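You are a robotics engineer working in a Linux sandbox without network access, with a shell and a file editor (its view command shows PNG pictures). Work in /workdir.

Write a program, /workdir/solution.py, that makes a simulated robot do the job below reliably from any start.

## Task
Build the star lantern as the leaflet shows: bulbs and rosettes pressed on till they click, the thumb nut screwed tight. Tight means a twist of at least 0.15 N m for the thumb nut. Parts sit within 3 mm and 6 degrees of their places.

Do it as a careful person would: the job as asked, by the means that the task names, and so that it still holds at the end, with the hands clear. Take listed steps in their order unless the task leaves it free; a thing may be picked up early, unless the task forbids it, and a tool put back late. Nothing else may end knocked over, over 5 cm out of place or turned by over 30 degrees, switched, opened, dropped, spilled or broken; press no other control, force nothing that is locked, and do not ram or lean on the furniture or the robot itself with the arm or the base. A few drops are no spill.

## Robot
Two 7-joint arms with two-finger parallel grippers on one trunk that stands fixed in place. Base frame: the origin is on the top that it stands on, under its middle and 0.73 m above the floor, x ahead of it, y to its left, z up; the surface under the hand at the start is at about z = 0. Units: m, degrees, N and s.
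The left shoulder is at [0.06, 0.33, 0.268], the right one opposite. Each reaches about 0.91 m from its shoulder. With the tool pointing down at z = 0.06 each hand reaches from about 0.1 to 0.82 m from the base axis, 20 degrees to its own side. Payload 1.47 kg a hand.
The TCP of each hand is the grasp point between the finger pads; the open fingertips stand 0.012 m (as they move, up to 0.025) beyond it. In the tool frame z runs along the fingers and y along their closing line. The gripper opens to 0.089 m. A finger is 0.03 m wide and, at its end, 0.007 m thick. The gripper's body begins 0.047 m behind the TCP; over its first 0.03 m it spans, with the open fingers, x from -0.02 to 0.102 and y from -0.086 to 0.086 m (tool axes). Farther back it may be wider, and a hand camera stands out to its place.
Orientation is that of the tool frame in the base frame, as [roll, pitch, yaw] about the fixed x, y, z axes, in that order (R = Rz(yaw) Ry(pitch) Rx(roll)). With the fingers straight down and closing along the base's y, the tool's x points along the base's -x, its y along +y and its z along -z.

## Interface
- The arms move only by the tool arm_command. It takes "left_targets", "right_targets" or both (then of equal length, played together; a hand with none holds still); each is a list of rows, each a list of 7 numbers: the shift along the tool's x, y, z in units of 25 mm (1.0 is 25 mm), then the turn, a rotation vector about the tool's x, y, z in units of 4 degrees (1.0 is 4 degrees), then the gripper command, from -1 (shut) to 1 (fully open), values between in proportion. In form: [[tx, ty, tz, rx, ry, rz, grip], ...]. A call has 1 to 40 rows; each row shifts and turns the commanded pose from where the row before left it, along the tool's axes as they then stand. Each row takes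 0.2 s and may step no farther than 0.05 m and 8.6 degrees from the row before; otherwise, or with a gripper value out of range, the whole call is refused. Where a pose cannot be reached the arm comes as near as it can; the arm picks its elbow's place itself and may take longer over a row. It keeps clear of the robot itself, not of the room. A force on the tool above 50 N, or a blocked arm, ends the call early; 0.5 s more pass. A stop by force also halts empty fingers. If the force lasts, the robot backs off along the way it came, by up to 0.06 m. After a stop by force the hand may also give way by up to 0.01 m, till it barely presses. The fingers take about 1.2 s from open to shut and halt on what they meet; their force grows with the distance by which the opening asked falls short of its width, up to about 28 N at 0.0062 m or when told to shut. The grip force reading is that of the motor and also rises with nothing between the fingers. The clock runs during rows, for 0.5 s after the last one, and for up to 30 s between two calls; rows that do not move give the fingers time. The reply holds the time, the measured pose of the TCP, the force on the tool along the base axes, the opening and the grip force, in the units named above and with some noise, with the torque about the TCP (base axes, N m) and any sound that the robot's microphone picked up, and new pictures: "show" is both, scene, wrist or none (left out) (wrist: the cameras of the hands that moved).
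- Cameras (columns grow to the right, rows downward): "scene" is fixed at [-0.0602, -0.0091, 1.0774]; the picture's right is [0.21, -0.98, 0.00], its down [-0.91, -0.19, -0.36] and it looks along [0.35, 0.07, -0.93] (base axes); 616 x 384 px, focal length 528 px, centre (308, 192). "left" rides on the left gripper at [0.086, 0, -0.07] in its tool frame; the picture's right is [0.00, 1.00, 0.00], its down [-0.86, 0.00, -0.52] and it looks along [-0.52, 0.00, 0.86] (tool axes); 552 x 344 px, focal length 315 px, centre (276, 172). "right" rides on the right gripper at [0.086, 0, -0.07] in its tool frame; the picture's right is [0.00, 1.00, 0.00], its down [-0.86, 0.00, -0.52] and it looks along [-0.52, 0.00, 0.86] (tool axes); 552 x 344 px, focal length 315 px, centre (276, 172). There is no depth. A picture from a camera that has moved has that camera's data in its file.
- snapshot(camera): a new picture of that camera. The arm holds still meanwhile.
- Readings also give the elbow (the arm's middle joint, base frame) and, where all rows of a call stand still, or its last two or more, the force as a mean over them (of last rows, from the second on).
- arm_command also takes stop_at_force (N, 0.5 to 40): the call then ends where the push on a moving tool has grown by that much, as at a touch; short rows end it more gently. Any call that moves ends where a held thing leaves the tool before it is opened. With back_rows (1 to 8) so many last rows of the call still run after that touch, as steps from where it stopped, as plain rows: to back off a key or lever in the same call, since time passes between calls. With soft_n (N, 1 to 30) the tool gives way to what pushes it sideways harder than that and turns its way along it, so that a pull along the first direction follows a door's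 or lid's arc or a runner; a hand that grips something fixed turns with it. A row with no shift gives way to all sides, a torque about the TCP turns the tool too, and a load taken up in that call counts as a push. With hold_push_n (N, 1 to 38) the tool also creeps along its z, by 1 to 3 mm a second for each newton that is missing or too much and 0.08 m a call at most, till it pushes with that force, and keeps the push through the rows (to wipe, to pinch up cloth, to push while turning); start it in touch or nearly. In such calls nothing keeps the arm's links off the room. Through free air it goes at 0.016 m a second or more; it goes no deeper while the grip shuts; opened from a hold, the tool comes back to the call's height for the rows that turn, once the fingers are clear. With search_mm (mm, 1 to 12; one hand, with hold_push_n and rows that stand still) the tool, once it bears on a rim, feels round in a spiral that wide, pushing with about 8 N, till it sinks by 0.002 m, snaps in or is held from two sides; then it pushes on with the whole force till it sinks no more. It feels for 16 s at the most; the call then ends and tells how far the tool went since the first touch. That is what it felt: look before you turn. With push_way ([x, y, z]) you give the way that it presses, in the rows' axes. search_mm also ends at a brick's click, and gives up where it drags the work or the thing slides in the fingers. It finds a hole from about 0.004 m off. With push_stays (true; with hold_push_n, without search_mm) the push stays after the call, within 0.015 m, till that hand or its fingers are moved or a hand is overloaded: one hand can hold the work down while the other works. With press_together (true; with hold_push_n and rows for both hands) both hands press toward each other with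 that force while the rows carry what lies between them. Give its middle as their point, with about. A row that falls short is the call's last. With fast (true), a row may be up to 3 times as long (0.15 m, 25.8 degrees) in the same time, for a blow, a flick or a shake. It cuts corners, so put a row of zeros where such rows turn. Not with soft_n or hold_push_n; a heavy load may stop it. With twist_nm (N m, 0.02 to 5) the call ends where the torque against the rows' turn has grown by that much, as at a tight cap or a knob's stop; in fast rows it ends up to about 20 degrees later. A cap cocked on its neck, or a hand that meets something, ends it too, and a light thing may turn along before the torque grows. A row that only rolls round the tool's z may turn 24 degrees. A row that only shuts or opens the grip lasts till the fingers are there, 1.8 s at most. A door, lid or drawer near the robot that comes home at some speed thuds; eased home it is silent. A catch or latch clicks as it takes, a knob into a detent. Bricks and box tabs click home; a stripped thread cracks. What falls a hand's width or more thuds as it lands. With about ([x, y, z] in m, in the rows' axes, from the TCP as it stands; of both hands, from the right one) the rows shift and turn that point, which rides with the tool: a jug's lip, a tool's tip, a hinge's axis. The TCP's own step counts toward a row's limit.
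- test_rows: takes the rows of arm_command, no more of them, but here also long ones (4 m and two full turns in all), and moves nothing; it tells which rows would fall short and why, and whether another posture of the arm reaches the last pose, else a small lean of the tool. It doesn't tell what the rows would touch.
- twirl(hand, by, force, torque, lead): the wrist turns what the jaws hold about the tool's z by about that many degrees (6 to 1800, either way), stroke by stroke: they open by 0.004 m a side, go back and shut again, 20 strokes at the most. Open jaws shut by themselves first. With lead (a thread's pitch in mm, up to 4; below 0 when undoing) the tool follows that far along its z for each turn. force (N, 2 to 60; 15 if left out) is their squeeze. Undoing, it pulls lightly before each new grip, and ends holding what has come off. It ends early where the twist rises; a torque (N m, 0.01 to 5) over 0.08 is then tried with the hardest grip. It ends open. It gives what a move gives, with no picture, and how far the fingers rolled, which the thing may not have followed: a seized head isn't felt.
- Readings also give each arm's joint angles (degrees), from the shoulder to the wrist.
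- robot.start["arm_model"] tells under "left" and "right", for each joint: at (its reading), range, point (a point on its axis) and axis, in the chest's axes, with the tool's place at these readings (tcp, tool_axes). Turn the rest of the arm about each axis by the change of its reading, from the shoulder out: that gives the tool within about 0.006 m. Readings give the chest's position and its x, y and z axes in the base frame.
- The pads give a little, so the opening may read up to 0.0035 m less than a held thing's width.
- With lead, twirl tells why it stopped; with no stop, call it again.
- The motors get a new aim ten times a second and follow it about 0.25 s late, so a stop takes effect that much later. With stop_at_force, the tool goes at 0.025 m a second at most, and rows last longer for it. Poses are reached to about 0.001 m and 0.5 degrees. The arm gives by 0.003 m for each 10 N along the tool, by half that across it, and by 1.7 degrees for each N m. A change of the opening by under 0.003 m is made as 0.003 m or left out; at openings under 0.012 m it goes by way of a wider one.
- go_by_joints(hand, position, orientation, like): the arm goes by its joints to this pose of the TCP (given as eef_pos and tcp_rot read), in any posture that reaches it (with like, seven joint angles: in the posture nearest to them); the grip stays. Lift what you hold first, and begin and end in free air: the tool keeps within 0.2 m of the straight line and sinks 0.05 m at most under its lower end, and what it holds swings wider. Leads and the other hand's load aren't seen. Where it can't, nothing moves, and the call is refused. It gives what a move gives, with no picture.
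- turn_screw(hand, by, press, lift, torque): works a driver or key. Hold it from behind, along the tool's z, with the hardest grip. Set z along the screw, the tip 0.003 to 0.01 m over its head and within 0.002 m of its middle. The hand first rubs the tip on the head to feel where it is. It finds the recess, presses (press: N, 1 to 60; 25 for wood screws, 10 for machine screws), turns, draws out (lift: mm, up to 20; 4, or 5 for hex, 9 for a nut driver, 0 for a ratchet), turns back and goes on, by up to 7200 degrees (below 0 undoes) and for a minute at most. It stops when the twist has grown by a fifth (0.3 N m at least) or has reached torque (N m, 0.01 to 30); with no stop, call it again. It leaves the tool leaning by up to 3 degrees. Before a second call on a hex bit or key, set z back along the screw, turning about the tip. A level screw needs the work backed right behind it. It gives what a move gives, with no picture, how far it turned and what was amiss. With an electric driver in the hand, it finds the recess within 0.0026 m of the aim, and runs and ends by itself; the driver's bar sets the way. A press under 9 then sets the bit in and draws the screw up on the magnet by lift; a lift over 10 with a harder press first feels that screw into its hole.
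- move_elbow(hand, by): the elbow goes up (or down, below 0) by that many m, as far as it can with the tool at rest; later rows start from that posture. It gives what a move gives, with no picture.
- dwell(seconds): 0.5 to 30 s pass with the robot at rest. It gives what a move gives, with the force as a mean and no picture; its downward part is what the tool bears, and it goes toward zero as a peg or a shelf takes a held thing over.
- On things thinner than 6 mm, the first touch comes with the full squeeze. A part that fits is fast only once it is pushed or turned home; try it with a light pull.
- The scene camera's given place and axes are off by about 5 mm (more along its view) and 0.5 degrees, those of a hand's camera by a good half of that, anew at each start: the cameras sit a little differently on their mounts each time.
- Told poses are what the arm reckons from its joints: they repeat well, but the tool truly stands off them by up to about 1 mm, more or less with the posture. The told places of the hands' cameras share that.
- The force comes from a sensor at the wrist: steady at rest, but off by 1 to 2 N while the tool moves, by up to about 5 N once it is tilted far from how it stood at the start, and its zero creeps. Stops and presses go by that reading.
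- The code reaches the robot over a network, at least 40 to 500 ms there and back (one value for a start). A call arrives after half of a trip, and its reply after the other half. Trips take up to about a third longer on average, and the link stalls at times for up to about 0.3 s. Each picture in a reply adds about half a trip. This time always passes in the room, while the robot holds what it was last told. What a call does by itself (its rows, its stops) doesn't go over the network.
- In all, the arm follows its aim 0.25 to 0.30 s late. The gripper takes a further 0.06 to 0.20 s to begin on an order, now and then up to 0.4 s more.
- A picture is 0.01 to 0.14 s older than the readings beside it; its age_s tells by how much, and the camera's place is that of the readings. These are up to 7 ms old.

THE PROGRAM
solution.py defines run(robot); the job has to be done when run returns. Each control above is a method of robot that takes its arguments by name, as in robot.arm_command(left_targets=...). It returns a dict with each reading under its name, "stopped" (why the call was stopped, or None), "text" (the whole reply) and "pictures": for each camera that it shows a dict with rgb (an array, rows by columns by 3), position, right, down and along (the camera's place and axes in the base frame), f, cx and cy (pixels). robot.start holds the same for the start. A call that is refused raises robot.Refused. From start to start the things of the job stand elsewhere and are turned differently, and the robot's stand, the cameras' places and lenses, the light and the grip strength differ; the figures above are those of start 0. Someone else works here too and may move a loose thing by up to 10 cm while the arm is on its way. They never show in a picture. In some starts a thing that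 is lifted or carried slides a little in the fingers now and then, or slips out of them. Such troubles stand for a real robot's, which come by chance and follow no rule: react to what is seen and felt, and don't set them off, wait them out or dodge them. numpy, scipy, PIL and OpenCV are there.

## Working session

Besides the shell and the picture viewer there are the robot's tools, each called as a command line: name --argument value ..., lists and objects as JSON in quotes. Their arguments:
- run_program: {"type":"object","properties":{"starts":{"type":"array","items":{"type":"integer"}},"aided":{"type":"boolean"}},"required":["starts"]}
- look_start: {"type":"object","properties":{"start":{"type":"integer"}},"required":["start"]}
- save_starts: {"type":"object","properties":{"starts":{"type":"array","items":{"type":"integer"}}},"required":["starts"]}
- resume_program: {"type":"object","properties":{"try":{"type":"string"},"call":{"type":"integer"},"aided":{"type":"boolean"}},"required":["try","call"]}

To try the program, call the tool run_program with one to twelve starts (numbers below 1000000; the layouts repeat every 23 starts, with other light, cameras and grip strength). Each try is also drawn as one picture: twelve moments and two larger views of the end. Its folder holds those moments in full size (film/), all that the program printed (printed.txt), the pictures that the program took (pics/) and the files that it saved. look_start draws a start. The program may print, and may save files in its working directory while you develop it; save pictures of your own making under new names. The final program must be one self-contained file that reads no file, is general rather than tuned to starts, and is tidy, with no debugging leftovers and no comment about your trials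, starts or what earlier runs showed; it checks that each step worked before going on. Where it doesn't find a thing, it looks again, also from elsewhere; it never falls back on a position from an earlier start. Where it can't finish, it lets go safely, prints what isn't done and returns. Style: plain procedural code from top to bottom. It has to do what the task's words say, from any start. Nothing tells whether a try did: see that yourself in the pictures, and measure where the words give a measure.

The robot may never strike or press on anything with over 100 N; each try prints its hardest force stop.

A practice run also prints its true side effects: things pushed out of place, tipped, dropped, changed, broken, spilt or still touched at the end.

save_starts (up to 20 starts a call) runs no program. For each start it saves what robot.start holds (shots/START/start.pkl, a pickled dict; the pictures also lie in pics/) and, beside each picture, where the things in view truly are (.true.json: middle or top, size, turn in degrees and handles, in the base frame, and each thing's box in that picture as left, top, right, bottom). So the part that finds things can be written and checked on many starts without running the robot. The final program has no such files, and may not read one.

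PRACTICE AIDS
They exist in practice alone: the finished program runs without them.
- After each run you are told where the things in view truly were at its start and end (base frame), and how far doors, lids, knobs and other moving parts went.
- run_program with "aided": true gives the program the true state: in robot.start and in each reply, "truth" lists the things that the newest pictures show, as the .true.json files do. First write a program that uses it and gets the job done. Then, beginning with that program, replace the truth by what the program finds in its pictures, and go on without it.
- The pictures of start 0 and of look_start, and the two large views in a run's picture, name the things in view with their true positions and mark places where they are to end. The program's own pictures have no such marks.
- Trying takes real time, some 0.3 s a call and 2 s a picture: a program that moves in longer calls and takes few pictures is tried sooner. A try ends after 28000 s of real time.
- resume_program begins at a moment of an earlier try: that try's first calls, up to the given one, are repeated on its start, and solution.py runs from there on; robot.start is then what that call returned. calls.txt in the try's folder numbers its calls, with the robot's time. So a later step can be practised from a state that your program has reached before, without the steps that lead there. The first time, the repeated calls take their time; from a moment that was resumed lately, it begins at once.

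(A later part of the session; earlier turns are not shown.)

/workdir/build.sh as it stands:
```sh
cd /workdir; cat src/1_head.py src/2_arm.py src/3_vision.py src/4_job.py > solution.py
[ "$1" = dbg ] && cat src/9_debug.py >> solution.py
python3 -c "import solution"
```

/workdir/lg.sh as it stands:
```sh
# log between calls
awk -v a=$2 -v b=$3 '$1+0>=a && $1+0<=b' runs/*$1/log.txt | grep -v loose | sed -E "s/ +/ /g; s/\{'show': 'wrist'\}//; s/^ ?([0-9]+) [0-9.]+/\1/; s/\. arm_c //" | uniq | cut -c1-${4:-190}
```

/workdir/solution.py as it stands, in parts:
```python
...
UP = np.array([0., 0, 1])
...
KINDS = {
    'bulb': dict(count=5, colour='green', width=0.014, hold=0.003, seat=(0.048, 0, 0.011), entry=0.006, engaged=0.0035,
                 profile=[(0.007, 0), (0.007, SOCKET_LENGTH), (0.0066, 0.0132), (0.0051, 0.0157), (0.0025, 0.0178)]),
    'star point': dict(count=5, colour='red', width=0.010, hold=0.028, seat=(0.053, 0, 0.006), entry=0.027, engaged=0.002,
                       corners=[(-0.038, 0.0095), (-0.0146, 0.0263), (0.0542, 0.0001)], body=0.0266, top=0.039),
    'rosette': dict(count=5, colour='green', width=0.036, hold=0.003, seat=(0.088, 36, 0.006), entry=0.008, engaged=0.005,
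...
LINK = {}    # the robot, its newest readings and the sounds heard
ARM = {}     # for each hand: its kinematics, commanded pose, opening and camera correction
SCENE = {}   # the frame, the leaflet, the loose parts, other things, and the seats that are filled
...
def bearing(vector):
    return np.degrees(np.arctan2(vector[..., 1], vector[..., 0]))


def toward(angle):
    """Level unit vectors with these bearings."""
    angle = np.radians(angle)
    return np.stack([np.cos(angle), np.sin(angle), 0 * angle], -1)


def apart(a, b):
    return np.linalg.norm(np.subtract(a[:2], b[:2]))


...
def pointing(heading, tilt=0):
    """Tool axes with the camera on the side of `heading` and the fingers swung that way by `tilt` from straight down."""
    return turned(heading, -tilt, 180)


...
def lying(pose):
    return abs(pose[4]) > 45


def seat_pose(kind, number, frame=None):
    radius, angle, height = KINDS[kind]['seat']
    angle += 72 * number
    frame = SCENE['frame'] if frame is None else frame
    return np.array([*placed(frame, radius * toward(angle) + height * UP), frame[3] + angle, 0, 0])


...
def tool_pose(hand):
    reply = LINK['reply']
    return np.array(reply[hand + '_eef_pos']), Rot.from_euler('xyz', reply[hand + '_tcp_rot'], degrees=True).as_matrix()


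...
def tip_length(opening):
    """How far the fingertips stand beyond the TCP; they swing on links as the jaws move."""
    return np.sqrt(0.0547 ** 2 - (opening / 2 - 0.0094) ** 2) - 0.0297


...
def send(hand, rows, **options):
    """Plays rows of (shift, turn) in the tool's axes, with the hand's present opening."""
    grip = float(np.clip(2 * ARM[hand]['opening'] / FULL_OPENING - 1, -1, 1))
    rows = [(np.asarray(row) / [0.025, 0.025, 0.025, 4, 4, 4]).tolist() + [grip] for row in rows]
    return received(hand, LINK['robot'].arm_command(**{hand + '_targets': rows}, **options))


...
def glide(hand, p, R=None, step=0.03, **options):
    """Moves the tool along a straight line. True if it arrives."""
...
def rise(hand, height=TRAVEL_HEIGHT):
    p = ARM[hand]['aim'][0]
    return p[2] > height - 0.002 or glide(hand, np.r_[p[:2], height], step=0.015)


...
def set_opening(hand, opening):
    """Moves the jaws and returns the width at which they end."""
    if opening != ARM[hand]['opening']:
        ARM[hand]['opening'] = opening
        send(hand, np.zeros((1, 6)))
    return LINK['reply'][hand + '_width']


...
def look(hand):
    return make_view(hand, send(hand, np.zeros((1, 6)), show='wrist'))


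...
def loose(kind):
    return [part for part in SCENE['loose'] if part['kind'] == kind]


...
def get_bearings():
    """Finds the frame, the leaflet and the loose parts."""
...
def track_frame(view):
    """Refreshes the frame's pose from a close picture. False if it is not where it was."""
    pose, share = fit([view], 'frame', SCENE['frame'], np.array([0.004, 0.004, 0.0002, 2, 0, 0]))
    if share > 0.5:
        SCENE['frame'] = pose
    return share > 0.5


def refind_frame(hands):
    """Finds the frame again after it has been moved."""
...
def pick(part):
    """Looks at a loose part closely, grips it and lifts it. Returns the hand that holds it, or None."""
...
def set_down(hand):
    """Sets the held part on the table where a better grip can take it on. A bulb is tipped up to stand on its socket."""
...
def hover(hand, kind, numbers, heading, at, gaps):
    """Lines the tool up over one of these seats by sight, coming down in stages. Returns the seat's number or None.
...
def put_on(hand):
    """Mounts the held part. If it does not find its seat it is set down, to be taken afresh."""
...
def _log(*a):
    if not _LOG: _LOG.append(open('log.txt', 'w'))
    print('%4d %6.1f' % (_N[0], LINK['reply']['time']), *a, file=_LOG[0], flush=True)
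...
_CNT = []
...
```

```bash
cd /workdir && bash lg.sh 018_start12 138 143 330 | grep -v -E 'view|ranked|PICK|end|fit'; bash lg.sh 018_start12 108 112 130 | grep -v -E 'view|ranked|PICK|end|fit'; grep -B3 -m1 'hardest' runs/018_start4/log.txt | sed -E 's/ +/ /g' | cut -c1-250; bash lg.sh 018_start5 322 327 130 | grep -v -E 'view|ranked|PICK|end|fit';  bash lg.sh 018_start9 132 136 130 | grep -v -E 'view|ranked|PICK|end|fit'
```

```text
138 l [369. 49.4 60.2] F [-0.1, 0.2, 0.0] w 7.9 stops so far: 1, the hardest at 368 N
139 l [369.4 49. 51.3] F [-0.1, -0.1, 0.3] w 8.3 {'stop_at_force': 3} stops so far: 1, the hardest at 368 N | stopped in row 7 (left hand): touch
140 l [367.4 50.4 46.6] F [-0.4, -0.2, 0.1] w 7.9 stops so far: 1, the hardest at 368 N
141 l [367.7 50.8 56.7] F [-0.3, -0.1, -0.1] w 7.9 stops so far: 1, the hardest at 368 N
142 l [369.2 50.4 100.1] F [-0.2, 0.1, -0.2] w 7.9 stops so far: 1, the hardest at 368 N
143 l [369.3 50.1 99.9] F [-0.4, 0.1, -0.2] w 7.9  stops so far: 1, the hardest at 368 N
108 l [367.2 25. 51. ] F [-0.5, -0.4, 0.2] w 0.0 {'stop_at_force': 3} stopped in row 7 (left hand): touch
109 l [366.3 24. 49.1] F [-2.3, -2.0, 6.2] w 0.0 
110 l [364.4 24.3 46.1] F [-3.8, -1.9, 11.6] w 0.0 
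111 l [363.9 28.4 50.4] F [-0.2, -0.1, -0.1] w 0.0 
112 l [367.4 25.8 99.9] F [-0.4, -0.1, 0.1] w 0.0 
 113 173.6 fit frame [26] [339.1 -34. 1. -0.7 0. 0. ] moved [-0.1 -0.4 0.1 -0.1 0. 0. ] share 0.99
 114 173.6 . arm_c l [300.1 -62. 50. ] F [0.0, 0.1, -0.6] w 13.9 
 114 174.6 short 9.1 [ 0.4 -0.1]
 115 174.6 . arm_c l [301.1 -59.1 40.7] F [0.4, 0.2, -2.6] w 13.9 {'stop_at_force': 3} heard: snap | stops so far: 1, the hardest at 50 N | stopped in row 12 (left hand): the force on the tool passed its limit at 50 N (the readings are from after the
322 l [376. 28.4 53.5] F [1.0, -0.3, 2.6] w 0.0 
323 l [375.8 28.7 53.4] F [-0.2, -0.4, 1.2] w 0.0 
324 l [375.6 27.4 54.7] F [-0.4, -0.4, 0.0] w 0.0 
325 l [375.3 27.8 65.2] F [-0.2, -0.5, -0.1] w 0.0 
326 l [375.8 29.4 100.2] F [-0.4, -0.3, 0.1] w 0.0 
327 l [376.2 29.1 100.2] F [-0.4, -0.4, 0.2] w 0.0  
132 l [367.5 90. 59.5] F [-0.1, 0.4, 0.1] w 0.0 
133 l [368. 89.3 46.4] F [-0.3, 0.5, 0.3] w 0.0 {'stop_at_force': 3} 
134 l [365.6 91.4 42.1] F [-0.2, 0.3, 0.2] w 0.0 
135 l [365.5 90.9 51. ] F [-0.1, 0.7, 0.2] w 0.0 
136 l [367.8 89.7 98.6] F [-0.5, 0.4, 0.1] w 0.0 
```

```bash
cd /workdir && n=$(grep -m1 hardest runs/018_start12/log.txt | awk '{print $1}'); bash lg.sh 018_start12 $((n-5)) $((n+10)) 330 | grep -v -E 'view|ranked|PICK|end|fit bulb' | sed 's/stops so far: 1, the hardest at 368 N//'; bash lg.sh 018_start4 111 118 330 | grep -v -E 'view|ranked|PICK|end'; bash lg.sh 018_start9 128 131 130 | grep -v -E 'view|ranked|PICK|end'
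```

```text
115 l [373.2 33.7 54.3] F [-0.7, 0.0, 0.6] w 0.0 {'stop_at_force': 3} stopped in row 5 (left hand): touch
116 l [373.1 33.7 54. ] F [0.2, 0.3, 6.4] w 0.0 
117 l [372.9 33.8 53.8] F [-0.7, 1.3, 17.1] w 0.0 
118 l [372.9 33.8 53.9] F [0.4, 0.0, 9.8] w 0.0 
119 l [373. 33.7 54. ] F [-0.5, -0.3, 5.3] w 0.0 
120 l [372.1 33.5 55.2] F [-0.9, 0.4, -0.9] w 0.0  | stopped in row 1 (left hand): the force on the tool passed its limit at 368 N (the readings are from after the stop); the commanded pose is now the measured one
121 l [372.9 32.8 58.5] F [-0.3, -0.2, -0.2] w 0.0 
122 l [372. 32.7 58.3] F [-0.3, -0.1, 0.0] w 0.0 
123 l [372.1 32.7 58.4] F [-0.3, 0.0, 0.1] w 0.0 
124 l [372.1 32.8 68.9] F [-0.2, -0.2, -0.2] w 0.0 
125 l [372.7 35.2 100. ] F [0.0, 0.0, -0.2] w 0.0 
126 l [373. 34.9 100. ] F [-0.2, 0.0, 0.0] w 0.0  
126 fit frame [27] [359. 79.5 0.1 356.8 0. 0. ] moved [-3.8 0.1 -0.1 -0.5 0. 0. ] share 0.14
127 l [373. 34.9 140.7] F [-0.3, 0.0, 0.0] w 0.0 
127 REFIND_FRAME
128 l [373.2 34.8 140.5] F [-0.2, -0.1, 0.2] w 14.0 
129 . go_by l [309. 133.4 317.6] F [-0.5, -0.3, -0.3] w 14.0 [ 37 -54 -1 152 4 57 -10] 
111 l [299.4 -61.4 140.2] F [0.1, -0.1, -0.5] w 13.9  
111 fit bulb [25] [300. -61.2 111.3 30.9 -0.3 -0. ] moved [ 0.3 0. 0. -0. 0. 0. ] share 0.54
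111 fit frame [25] [339.2 -33.5 0.9 -0.6 0. 0. ] moved [ 0.1 0. -0.1 0. 0. 0. ] share 0.99
112 l [299.4 -61.2 53.9] F [0.3, -0.1, -0.5] w 13.9 
113 l [300. -61.9 53.4] F [0.3, -0.1, -0.5] w 13.9  
113 fit bulb [26] [300.4 -61.8 24.5 31. -0.3 -0. ] moved [ 0.1 -0.1 0. 0. 0. 0. ] share 0.43
113 fit frame [26] [339.1 -34. 1. -0.7 0. 0. ] moved [-0.1 -0.4 0.1 -0.1 0. 0. ] share 0.99
114 l [300.1 -62. 50. ] F [0.0, 0.1, -0.6] w 13.9 
114 short 9.1 [ 0.4 -0.1]
115 l [301.1 -59.1 40.7] F [0.4, 0.2, -2.6] w 13.9 {'stop_at_force': 3} heard: snap | stops so far: 1, the hardest at 50 N | stopped in row 12 (left hand): the force on the tool passed its limit at 50 N (the readings are from after the stop); the commanded pose is now the measured one
115 short -0.2 [1.5 3. ]
116 l [300.8 -60.3 41.8] F [0.2, 0.0, -0.5] w 21.1 stops so far: 1, the hardest at 50 N
117 l [300.9 -60.2 141. ] F [-0.1, 0.3, -0.7] w 21.1 stops so far: 1, the hardest at 50 N
118 l [301.1 -60. 140.8] F [-0.2, 0.2, -0.7] w 0.0 stops so far: 1, the hardest at 50 N
128 l [372.7 87.5 53.2] F [-0.8, 0.7, 30.6] w 0.0 heard: snap
129 l [372.8 87.5 53.6] F [2.3, -1.3, 5.8] w 0.0 
130 l [372.1 88.5 52.8] F [-0.2, 0.5, 0.0] w 0.0 
131 l [371.7 88.5 139.6] F [-0.3, 0.3, 0.0] w 0.0 
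```

```bash
cd /workdir && cat > ex9.py <<'E'

KINDS['pad']=dict(count=5,width=.014,seat=(0.072,0,0.011)); KINDS['stud']=dict(count=1,width=.014,seat=(0,0,0.058))
def wiggle(hand, quick=False):
    p,R=ARM[hand]['aim']
    give = 0.00042 * (UP + 0.45 * toward(bearing(p - ARM[hand]['points'][0])))
    F=np.array([0]+([-6,14,26,34,34]*7+[-6] if quick else [2,4,6,8,10,8,6,4,2,0]*4))
    z0=tool_pose(hand)[0][2]
    return send(hand,[np.r_[-d*give@R,0,0,0] for d in np.diff(F)])
def trial(hand,v,kind,number,h,n):
    reach=h+tip_length(0)
    ok=False
    for i in range(n):
        _CNT.clear()
        if not ok:
            rise(hand)
            if hover(hand, kind, [number], 0, (reach+.02) * UP, [0.02]) is None: return
        set_opening(hand,0)
        R=pointing(bearing(ARM[hand]['aim'][1][:,0]))
        top=seat_pose(kind,number)[:3]+reach*UP
        f0=SCENE['frame'].copy()
        glide(hand,top+0.006*UP,R,step=.015)
        glide(hand,top-0.004*UP,step=.002,stop_at_force=3)
        t=bool(LINK['reply']['stopped'])
        s=[bool(wiggle(hand,v=='Q')['stopped']) for _ in range(1 if v=='Q' else 2)]
        ARM[hand]['aim']=tool_pose(hand)
        glide(hand,np.r_[top[:2],0.12],R)
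        ok=track_frame(look(hand))
        if not ok:
            rise(hand); refind_frame([hand])
        _log('VAR',v,t,s,'moved %.1f %.1f'%(1e3*apart(f0,SCENE['frame']),SCENE['frame'][3]-f0[3]))
        if SCENE['frame'][2]>0.004: raise KeyError('tilted')
def build():
    get_bearings()
    number=int(np.argmin([seat_pose('pad',n)[0] for n in range(5)]))
    trial('left','P','pad',number,0,16)
    trial('left','S','stud',0,0,6)
    rise('left')
    kind='bulb'
    while not SCENE['filled']:
        hand = pick(min(loose(kind), key=lambda part: (len(part['failed']), lying(part['pose']), -part['credit'])))
        if hand and (lying(ARM[hand]['load']['pose']) or ARM[hand]['load']['tilt']): set_down(hand)
        elif hand: put_on(hand)
    number=SCENE['filled'][0][1]
    trial(hand,'Q',kind,number,0.0178,12)
    trial(hand,'L',kind,number,0.0178,8)
E
bash build.sh dbg; cat ex9.py >> solution.py
```

```text
(no output)
```

run_program --starts '[0,4,5,12]'

```text
start 0: the program ran to its end; ended at 86 s after 61 calls; force stops 0; side effects: none; picture: runs/019_start0/film.png
truly, at the start (base frame, m): lantern frame middle [0.35, 0.098, 0.029], turned -84.0 degrees; star point middle [0.383, -0.225, 0.019], turned 2.0 degrees; star point middle [0.132, -0.033, 0.019], turned -92.0 degrees; star point middle [0.273, -0.361, 0.019], turned -167.0 degrees; star point middle [0.412, -0.071, 0.019], turned 8.0 degrees; star point middle [0.166, -0.156, 0.019], turned -110.0 degrees; centre disc middle [0.398, -0.372, 0.006], turned 48.0 degrees; rosette middle [0.234, 0.292, 0.009], turned -133.0 degrees; plug-in bulb middle [0.216, 0.229, 0.007], turned 48.0 degrees; rosette middle [0.514, 0.468, 0.009], turned -152.0 degrees; plug-in bulb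 middle [0.126, 0.199, 0.007], turned 57.0 degrees; rosette middle [0.38, 0.469, 0.009], turned -144.0 degrees; plug-in bulb middle [0.429, 0.358, 0.007], turned 37.0 degrees; rosette middle [0.088, 0.13, 0.009], turned -43.0 degrees; plug-in bulb middle [0.39, 0.319, 0.007], turned -23.0 degrees; rosette middle [0.438, 0.268, 0.009], turned -88.0 degrees
truly, at the end (base frame, m): lantern frame middle [0.35, 0.098, 0.029], turned -84.0 degrees; star point middle [0.383, -0.225, 0.019], turned 2.0 degrees; star point middle [0.132, -0.033, 0.019], turned -92.0 degrees; star point middle [0.273, -0.361, 0.019], turned -167.0 degrees; star point middle [0.412, -0.071, 0.019], turned 8.0 degrees; star point middle [0.166, -0.156, 0.019], turned -110.0 degrees; centre disc middle [0.398, -0.372, 0.006], turned 48.0 degrees; plug-in bulb middle [0.213, 0.441, 0.007], turned -107.0 degrees; rosette middle [0.234, 0.292, 0.009], turned -133.0 degrees; plug-in bulb middle [0.216, 0.229, 0.007], turned 48.0 degrees; plug-in bulb middle [0.126, 0.199, 0.007], turned 57.0 degrees; rosette middle [0.38, 0.469, 0.009], turned -144.0 degrees; rosette middle [0.088, 0.13, 0.009], turned -43.0 degrees; plug-in bulb middle [0.39, 0.319, 0.007], turned -23.0 degrees; rosette middle [0.438, 0.268, 0.009], turned -88.0 degrees; thumb nut middle [0.523, -0.129, 0.012], turned 2.0 degrees
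KeyError: 'colour'
filled 0 cpu 4

start 4: the program ran to its end; ended at 87 s after 62 calls; force stops 0; side effects: none; picture: runs/019_start4/film.png
truly, at the start (base frame, m): lantern frame middle [0.348, -0.034, 0.029], turned -91.0 degrees; star point middle [0.13, -0.012, 0.019], turned 178.0 degrees; star point middle [0.491, -0.37, 0.019], turned -99.0 degrees; star point middle [0.217, -0.407, 0.019], turned 93.0 degrees; star point middle [0.36, -0.2, 0.019], turned 10.0 degrees; star point middle [0.354, -0.297, 0.019], turned 25.0 degrees; centre disc middle [0.316, -0.449, 0.006], turned 56.0 degrees; plug-in bulb middle [0.363, 0.347, 0.007], turned 176.0 degrees; plug-in bulb middle [0.228, 0.117, 0.007], turned 167.0 degrees; rosette middle [0.39, 0.285, 0.009], turned -106.0 degrees; plug-in bulb middle [0.234, -0.172, 0.007], turned 20.0 degrees; rosette middle [0.309, 0.361, 0.009], turned -85.0 degrees; rosette middle [0.433, 0.134, 0.009], turned 108.0 degrees; plug-in bulb middle [0.329, 0.18, 0.007], turned 81.0 degrees; rosette middle [0.489, 0.297, 0.009], turned -141.0 degrees; thumb nut middle [0.529, -0.246, 0.012], turned -93.0 degrees
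truly, at the end (base frame, m): lantern frame middle [0.348, -0.034, 0.029], turned -91.0 degrees; star point middle [0.13, -0.012, 0.019], turned 178.0 degrees; star point middle [0.491, -0.37, 0.019], turned -99.0 degrees; star point middle [0.217, -0.407, 0.019], turned 93.0 degrees; star point middle [0.36, -0.2, 0.019], turned 10.0 degrees; star point middle [0.354, -0.297, 0.019], turned 25.0 degrees; centre disc middle [0.316, -0.449, 0.006], turned 56.0 degrees; plug-in bulb middle [0.363, 0.347, 0.007], turned 176.0 degrees; rosette middle [0.185, 0.347, 0.009], turned 76.0 degrees; plug-in bulb middle [0.228, 0.117, 0.007], turned 167.0 degrees; rosette middle [0.39, 0.285, 0.009], turned -106.0 degrees; plug-in bulb middle [0.234, -0.172, 0.007], turned 20.0 degrees; rosette middle [0.309, 0.361, 0.009], turned -85.0 degrees; rosette middle [0.433, 0.134, 0.009], turned 108.0 degrees; plug-in bulb middle [0.329, 0.18, 0.007], turned 81.0 degrees; rosette middle [0.489, 0.297, 0.009], turned -141.0 degrees
KeyError: 'colour'
filled 0 cpu 4

start 5: the program ran to its end; ended at 89 s after 62 calls; force stops 0; side effects: none; picture: runs/019_start5/film.png
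truly, at the start (base frame, m): lantern frame middle [0.374, -0.015, 0.029], turned -87.0 degrees; star point middle [0.145, 0.095, 0.019], turned 3.0 degrees; star point middle [0.289, -0.263, 0.019], turned -150.0 degrees; star point middle [0.3, -0.364, 0.019], turned -19.0 degrees; star point middle [0.398, -0.244, 0.019], turned 98.0 degrees; star point middle [0.441, -0.4, 0.019], turned -51.0 degrees; centre disc middle [0.158, -0.274, 0.006], turned 24.0 degrees; plug-in bulb middle [0.363, 0.288, 0.007], turned -57.0 degrees; plug-in bulb middle [0.44, 0.247, 0.007], turned 39.0 degrees; rosette middle [0.43, 0.348, 0.009], turned -118.0 degrees; plug-in bulb middle [0.204, -0.004, 0.007], turned 82.0 degrees; rosette middle [0.284, 0.264, 0.009], turned 13.0 degrees; plug-in bulb middle [0.191, 0.205, 0.007], turned -87.0 degrees; rosette middle [0.197, 0.306, 0.009], turned 99.0 degrees; plug-in bulb middle [0.355, 0.235, 0.007], turned -81.0 degrees; rosette middle [0.258, 0.16, 0.009], turned 123.0 degrees
truly, at the end (base frame, m): lantern frame middle [0.374, -0.015, 0.029], turned -87.0 degrees; star point middle [0.145, 0.095, 0.019], turned 3.0 degrees; star point middle [0.289, -0.263, 0.019], turned -150.0 degrees; star point middle [0.3, -0.364, 0.019], turned -19.0 degrees; star point middle [0.398, -0.244, 0.019], turned 98.0 degrees; star point middle [0.441, -0.4, 0.019], turned -51.0 degrees; centre disc middle [0.158, -0.274, 0.006], turned 24.0 degrees; plug-in bulb middle [0.363, 0.288, 0.007], turned -57.0 degrees; rosette middle [0.118, 0.215, 0.009], turned 121.0 degrees; rosette middle [0.43, 0.348, 0.009], turned -118.0 degrees; plug-in bulb middle [0.204, -0.004, 0.007], turned 82.0 degrees; rosette middle [0.284, 0.264, 0.009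], turned 13.0 degrees; plug-in bulb middle [0.191, 0.205, 0.007], turned -87.0 degrees; rosette middle [0.197, 0.306, 0.009], turned 99.0 degrees; plug-in bulb middle [0.355, 0.235, 0.007], turned -81.0 degrees; rosette middle [0.258, 0.16, 0.009], turned 123.0 degrees
KeyError: 'colour'
filled 0 cpu 4

start 12: the program ran to its end; ended at 110 s after 61 calls; force stops 0; side effects: none; picture: runs/019_start12/film.png
truly, at the start (base frame, m): lantern frame middle [0.36, 0.073, 0.029], turned -94.0 degrees; star point middle [0.151, -0.167, 0.019], turned -86.0 degrees; star point middle [0.124, 0.093, 0.019], turned -3.0 degrees; star point middle [0.287, -0.276, 0.019], turned -154.0 degrees; star point middle [0.333, -0.136, 0.019], turned 1.0 degrees; star point middle [0.422, -0.278, 0.019], turned 67.0 degrees; centre disc middle [0.161, -0.36, 0.006], turned 145.0 degrees; plug-in bulb middle [0.568, 0.4, 0.007], turned 9.0 degrees; rosette middle [0.381, 0.405, 0.009], turned 95.0 degrees; plug-in bulb middle [0.312, 0.399, 0.007], turned 42.0 degrees; rosette middle [0.411, 0.297, 0.009], turned -135.0 degrees; plug-in bulb middle [0.19, 0.162, 0.007], turned -6.0 degrees; rosette middle [0.236, 0.302, 0.009], turned -155.0 degrees; plug-in bulb middle [0.107, 0.183, 0.007], turned -17.0 degrees; rosette middle [0.39, 0.229, 0.009], turned -178.0 degrees; plug-in bulb middle [0.291, 0.258, 0.007], turned -111.0 degrees
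truly, at the end (base frame, m): lantern frame middle [0.36, 0.073, 0.029], turned -94.0 degrees; star point middle [0.151, -0.167, 0.019], turned -86.0 degrees; star point middle [0.124, 0.093, 0.019], turned -3.0 degrees; star point middle [0.287, -0.276, 0.019], turned -154.0 degrees; star point middle [0.333, -0.136, 0.019], turned 1.0 degrees; star point middle [0.422, -0.278, 0.019], turned 67.0 degrees; centre disc middle [0.161, -0.36, 0.006], turned 145.0 degrees; plug-in bulb middle [0.568, 0.4, 0.007], turned 9.0 degrees; rosette middle [0.381, 0.405, 0.009], turned 95.0 degrees; plug-in bulb middle [0.312, 0.399, 0.007], turned 42.0 degrees; rosette middle [0.411, 0.297, 0.009], turned -135.0 degrees; plug-in bulb middle [0.19, 0.162, 0.007], turned -6.0 degrees; rosette middle [0.236, 0.302, 0.009], turned -155.0 degrees; plug-in bulb middle [0.107, 0.183, 0.007], turned -17.0 degrees; rosette middle [0.39, 0.229, 0.009], turned -178.0 degrees; plug-in bulb middle [0.291, 0.258, 0.007], turned -111.0 degrees
KeyError: 'colour'
filled 0 cpu 4
```

```bash
cd /workdir; for d in runs/019_*; do grep -h VAR $d/log.txt | awk '{print $4 $5}' | uniq -c | tr '\n' ' '; echo; done; grep VAR runs/019_*/log.txt | awk '$(NF-1)>2' | sed -E 's/ +/ /g; s/runs.019_//; s/.log.txt//' | cut -c1-110; grep -h 'passed its limit' runs/019_*/log.txt | sed -E 's/ +/ /g' | cut -c1-200 | head
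```

```text
(no output)
```

```bash
cd /workdir && ls && wc -l src/*.py && cat src/1_head.py
```

```text
arm0.pkl
arm1.pkl
build.sh
cal.pkl
dev.py
ed.py
ex1.py
ex2.py
ex3.py
ex4.py
ex5.py
ex6.py
ex7.py
ex8.py
ex9.py
exlib.py
kin.py
lg.sh
mont.py
pics
resume.py
runs
shots
sm.sh
solution.py
src
start0
stats.py
t1.py
t10.py
t11.py
t12.py
t13.py
t14.py
t15.py
t16.py
t17.py
t2.py
t3.py
t4.py
t5.py
t6.py
t7.py
t8.py
t9.py
v
viz.py
  118 src/1_head.py
  314 src/2_arm.py
  333 src/3_vision.py
  467 src/4_job.py
   76 src/9_debug.py
 1308 total
"""Builds the star lantern: bulbs, star points, rosettes, centre disc and thumb nut, in that order.

Everything is found with the hand cameras, which are first calibrated on the lantern frame.
Lengths are in metres and angles in degrees. A thing's pose is (x, y, z, yaw, pitch, roll) of its foot.
"""
import cv2
import numpy as np
from scipy.optimize import least_squares
from scipy.spatial.transform import Rotation as Rot

# ---------------------------------------------------------------- what is known beforehand

SIDE = {'left': 1, 'right': -1}
OTHER = {'left': 'right', 'right': 'left'}
UP = np.array([0., 0, 1])
FULL_OPENING = 0.0888
CAMERA_AT = np.array([0.086, 0, -0.07])
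FINGER_WIDTH = 0.03
TRAVEL_HEIGHT = 0.14
TAKING_PLAY, LEAVING_PLAY = 0.011, 0.007  # how much wider than a part the jaws open

FRAME_RADIUS, PLATE_TOP, STUD_TOP = 0.115, 0.006, 0.058
LEAFLET_WIDTH, LEAFLET_DEPTH, LEAFLET_HEIGHT, LEAFLET_LEAN = 0.42, 0.193, 0.265, 0.153
SOCKET_LENGTH, BULB_LENGTH, FIN_LENGTH = 0.009, 0.018, 0.024
THREAD_PITCH = 0.0013
TWIST_AIMED_AT, TWIST_ACCEPTED = 0.28, 0.2  # N m, both well over the 0.15 that counts as tight

# For each kind of part, in the leaflet's order:
#   profile  (radius, height) pairs of a round part       width   what the jaws close on
#   hold     the fingertips' height over its foot         seat    (radius, bearing, height) on the frame
#   entry    how far over its seat it may first touch     engaged how near its seat it comes once it has found it
KINDS = {
    'bulb': dict(count=5, colour='green', width=0.014, hold=0.003, seat=(0.048, 0, 0.011), entry=0.006, engaged=0.0035,
                 profile=[(0.007, 0), (0.007, SOCKET_LENGTH), (0.0066, 0.0132), (0.0051, 0.0157), (0.0025, 0.0178)]),
    'star point': dict(count=5, colour='red', width=0.010, hold=0.028, seat=(0.053, 0, 0.006), entry=0.027, engaged=0.002,
                       corners=[(-0.038, 0.0095), (-0.0146, 0.0263), (0.0542, 0.0001)], body=0.0266, top=0.039),
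    'rosette': dict(count=5, colour='green', width=0.036, hold=0.003, seat=(0.088, 36, 0.006), entry=0.008, engaged=0.005,
                    profile=[(0.0182, 0), (0.019, 0.0111), (0.004, 0.017)]),
    'centre disc': dict(count=1, colour='gold', width=0.054, hold=0.003, seat=(0, 0, 0.0335), entry=0.025, engaged=0.002,
                        profile=[(0.027, 0), (0.027, 0.0107), (0.025, 0.012)]),
    'thumb nut': dict(count=1, colour='gold', width=0.026, hold=0.006, seat=(0, 0, 0.0455), entry=0.013, engaged=0.01,
                      profile=[(0.0136, 0), (0.0134, 0.018), (0.004, 0.023)]),
}

# ---------------------------------------------------------------- what is learnt while working

LINK = {}    # the robot, its newest readings and the sounds heard
ARM = {}     # for each hand: its kinematics, commanded pose, opening and camera correction
SCENE = {}   # the frame, the leaflet, the loose parts, other things, and the seats that are filled


# ---------------------------------------------------------------- geometry

def wrap(angle):
    return (np.asarray(angle) + 180) % 360 - 180


def bearing(vector):
    return np.degrees(np.arctan2(vector[..., 1], vector[..., 0]))


def toward(angle):
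    """Level unit vectors with these bearings."""
    angle = np.radians(angle)
    return np.stack([np.cos(angle), np.sin(angle), 0 * angle], -1)


def apart(a, b):
    return np.linalg.norm(np.subtract(a[:2], b[:2]))


def turned(yaw, pitch=0, roll=0):
    return Rot.from_euler('ZYX', [yaw, pitch, roll], degrees=True).as_matrix()


def pointing(heading, tilt=0):
    """Tool axes with the camera on the side of `heading` and the fingers swung that way by `tilt` from straight down."""
    return turned(heading, -tilt, 180)


def placed(pose, points):
    return np.asarray(points) @ turned(*pose[3:]).T + pose[:3]


def shape(kind):
    """Points whose convex hull is the part's body."""
    spec = KINDS[kind]
    if 'corners' in spec:
        return np.array([(x, s * y, z) for x, y in spec['corners'] for s in (1, -1) for z in (0, spec['body'])])
    return np.vstack([r * toward(np.arange(0, 360, 10)) + z * UP for r, z in spec['profile']])


def lying(pose):
    return abs(pose[4]) > 45


def seat_pose(kind, number, frame=None):
    radius, angle, height = KINDS[kind]['seat']
    angle += 72 * number
    frame = SCENE['frame'] if frame is None else frame
    return np.array([*placed(frame, radius * toward(angle) + height * UP), frame[3] + angle, 0, 0])


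def frame_outline():
    """Points along the edges of the frame's top face, with their outward normals."""
    rim, inner, pad = toward(np.arange(8, 65, 2)), toward(np.r_[7:28:2, 45:66:2]), toward(np.r_[91:182:10, -109:-18:10])
    points = [FRAME_RADIUS * rim, 0.104 * inner, 0.088 * toward(36) + 0.016 * pad]
    normals = [rim, -inner, pad]
    for side in (1, -1):
        corner = 0.0483 * toward(36 * side)
        flank = np.array([0.114, 0, 0]) - corner
        points += [np.linspace(0.058, 0.070, 5)[:, None] * toward(36) + side * 0.006 * toward(126),
                   corner + np.linspace(0.2, 0.75, 14)[:, None] * flank]
        normals += [[side * toward(126)] * 5, [toward(bearing(flank) + 90 * side)] * 14]
    fifths = [turned(72 * k).T for k in range(5)]
    return (np.vstack([np.vstack(points) @ f for f in fifths]) + PLATE_TOP * UP,
            np.vstack([np.vstack(normals) @ f for f in fifths]))
```

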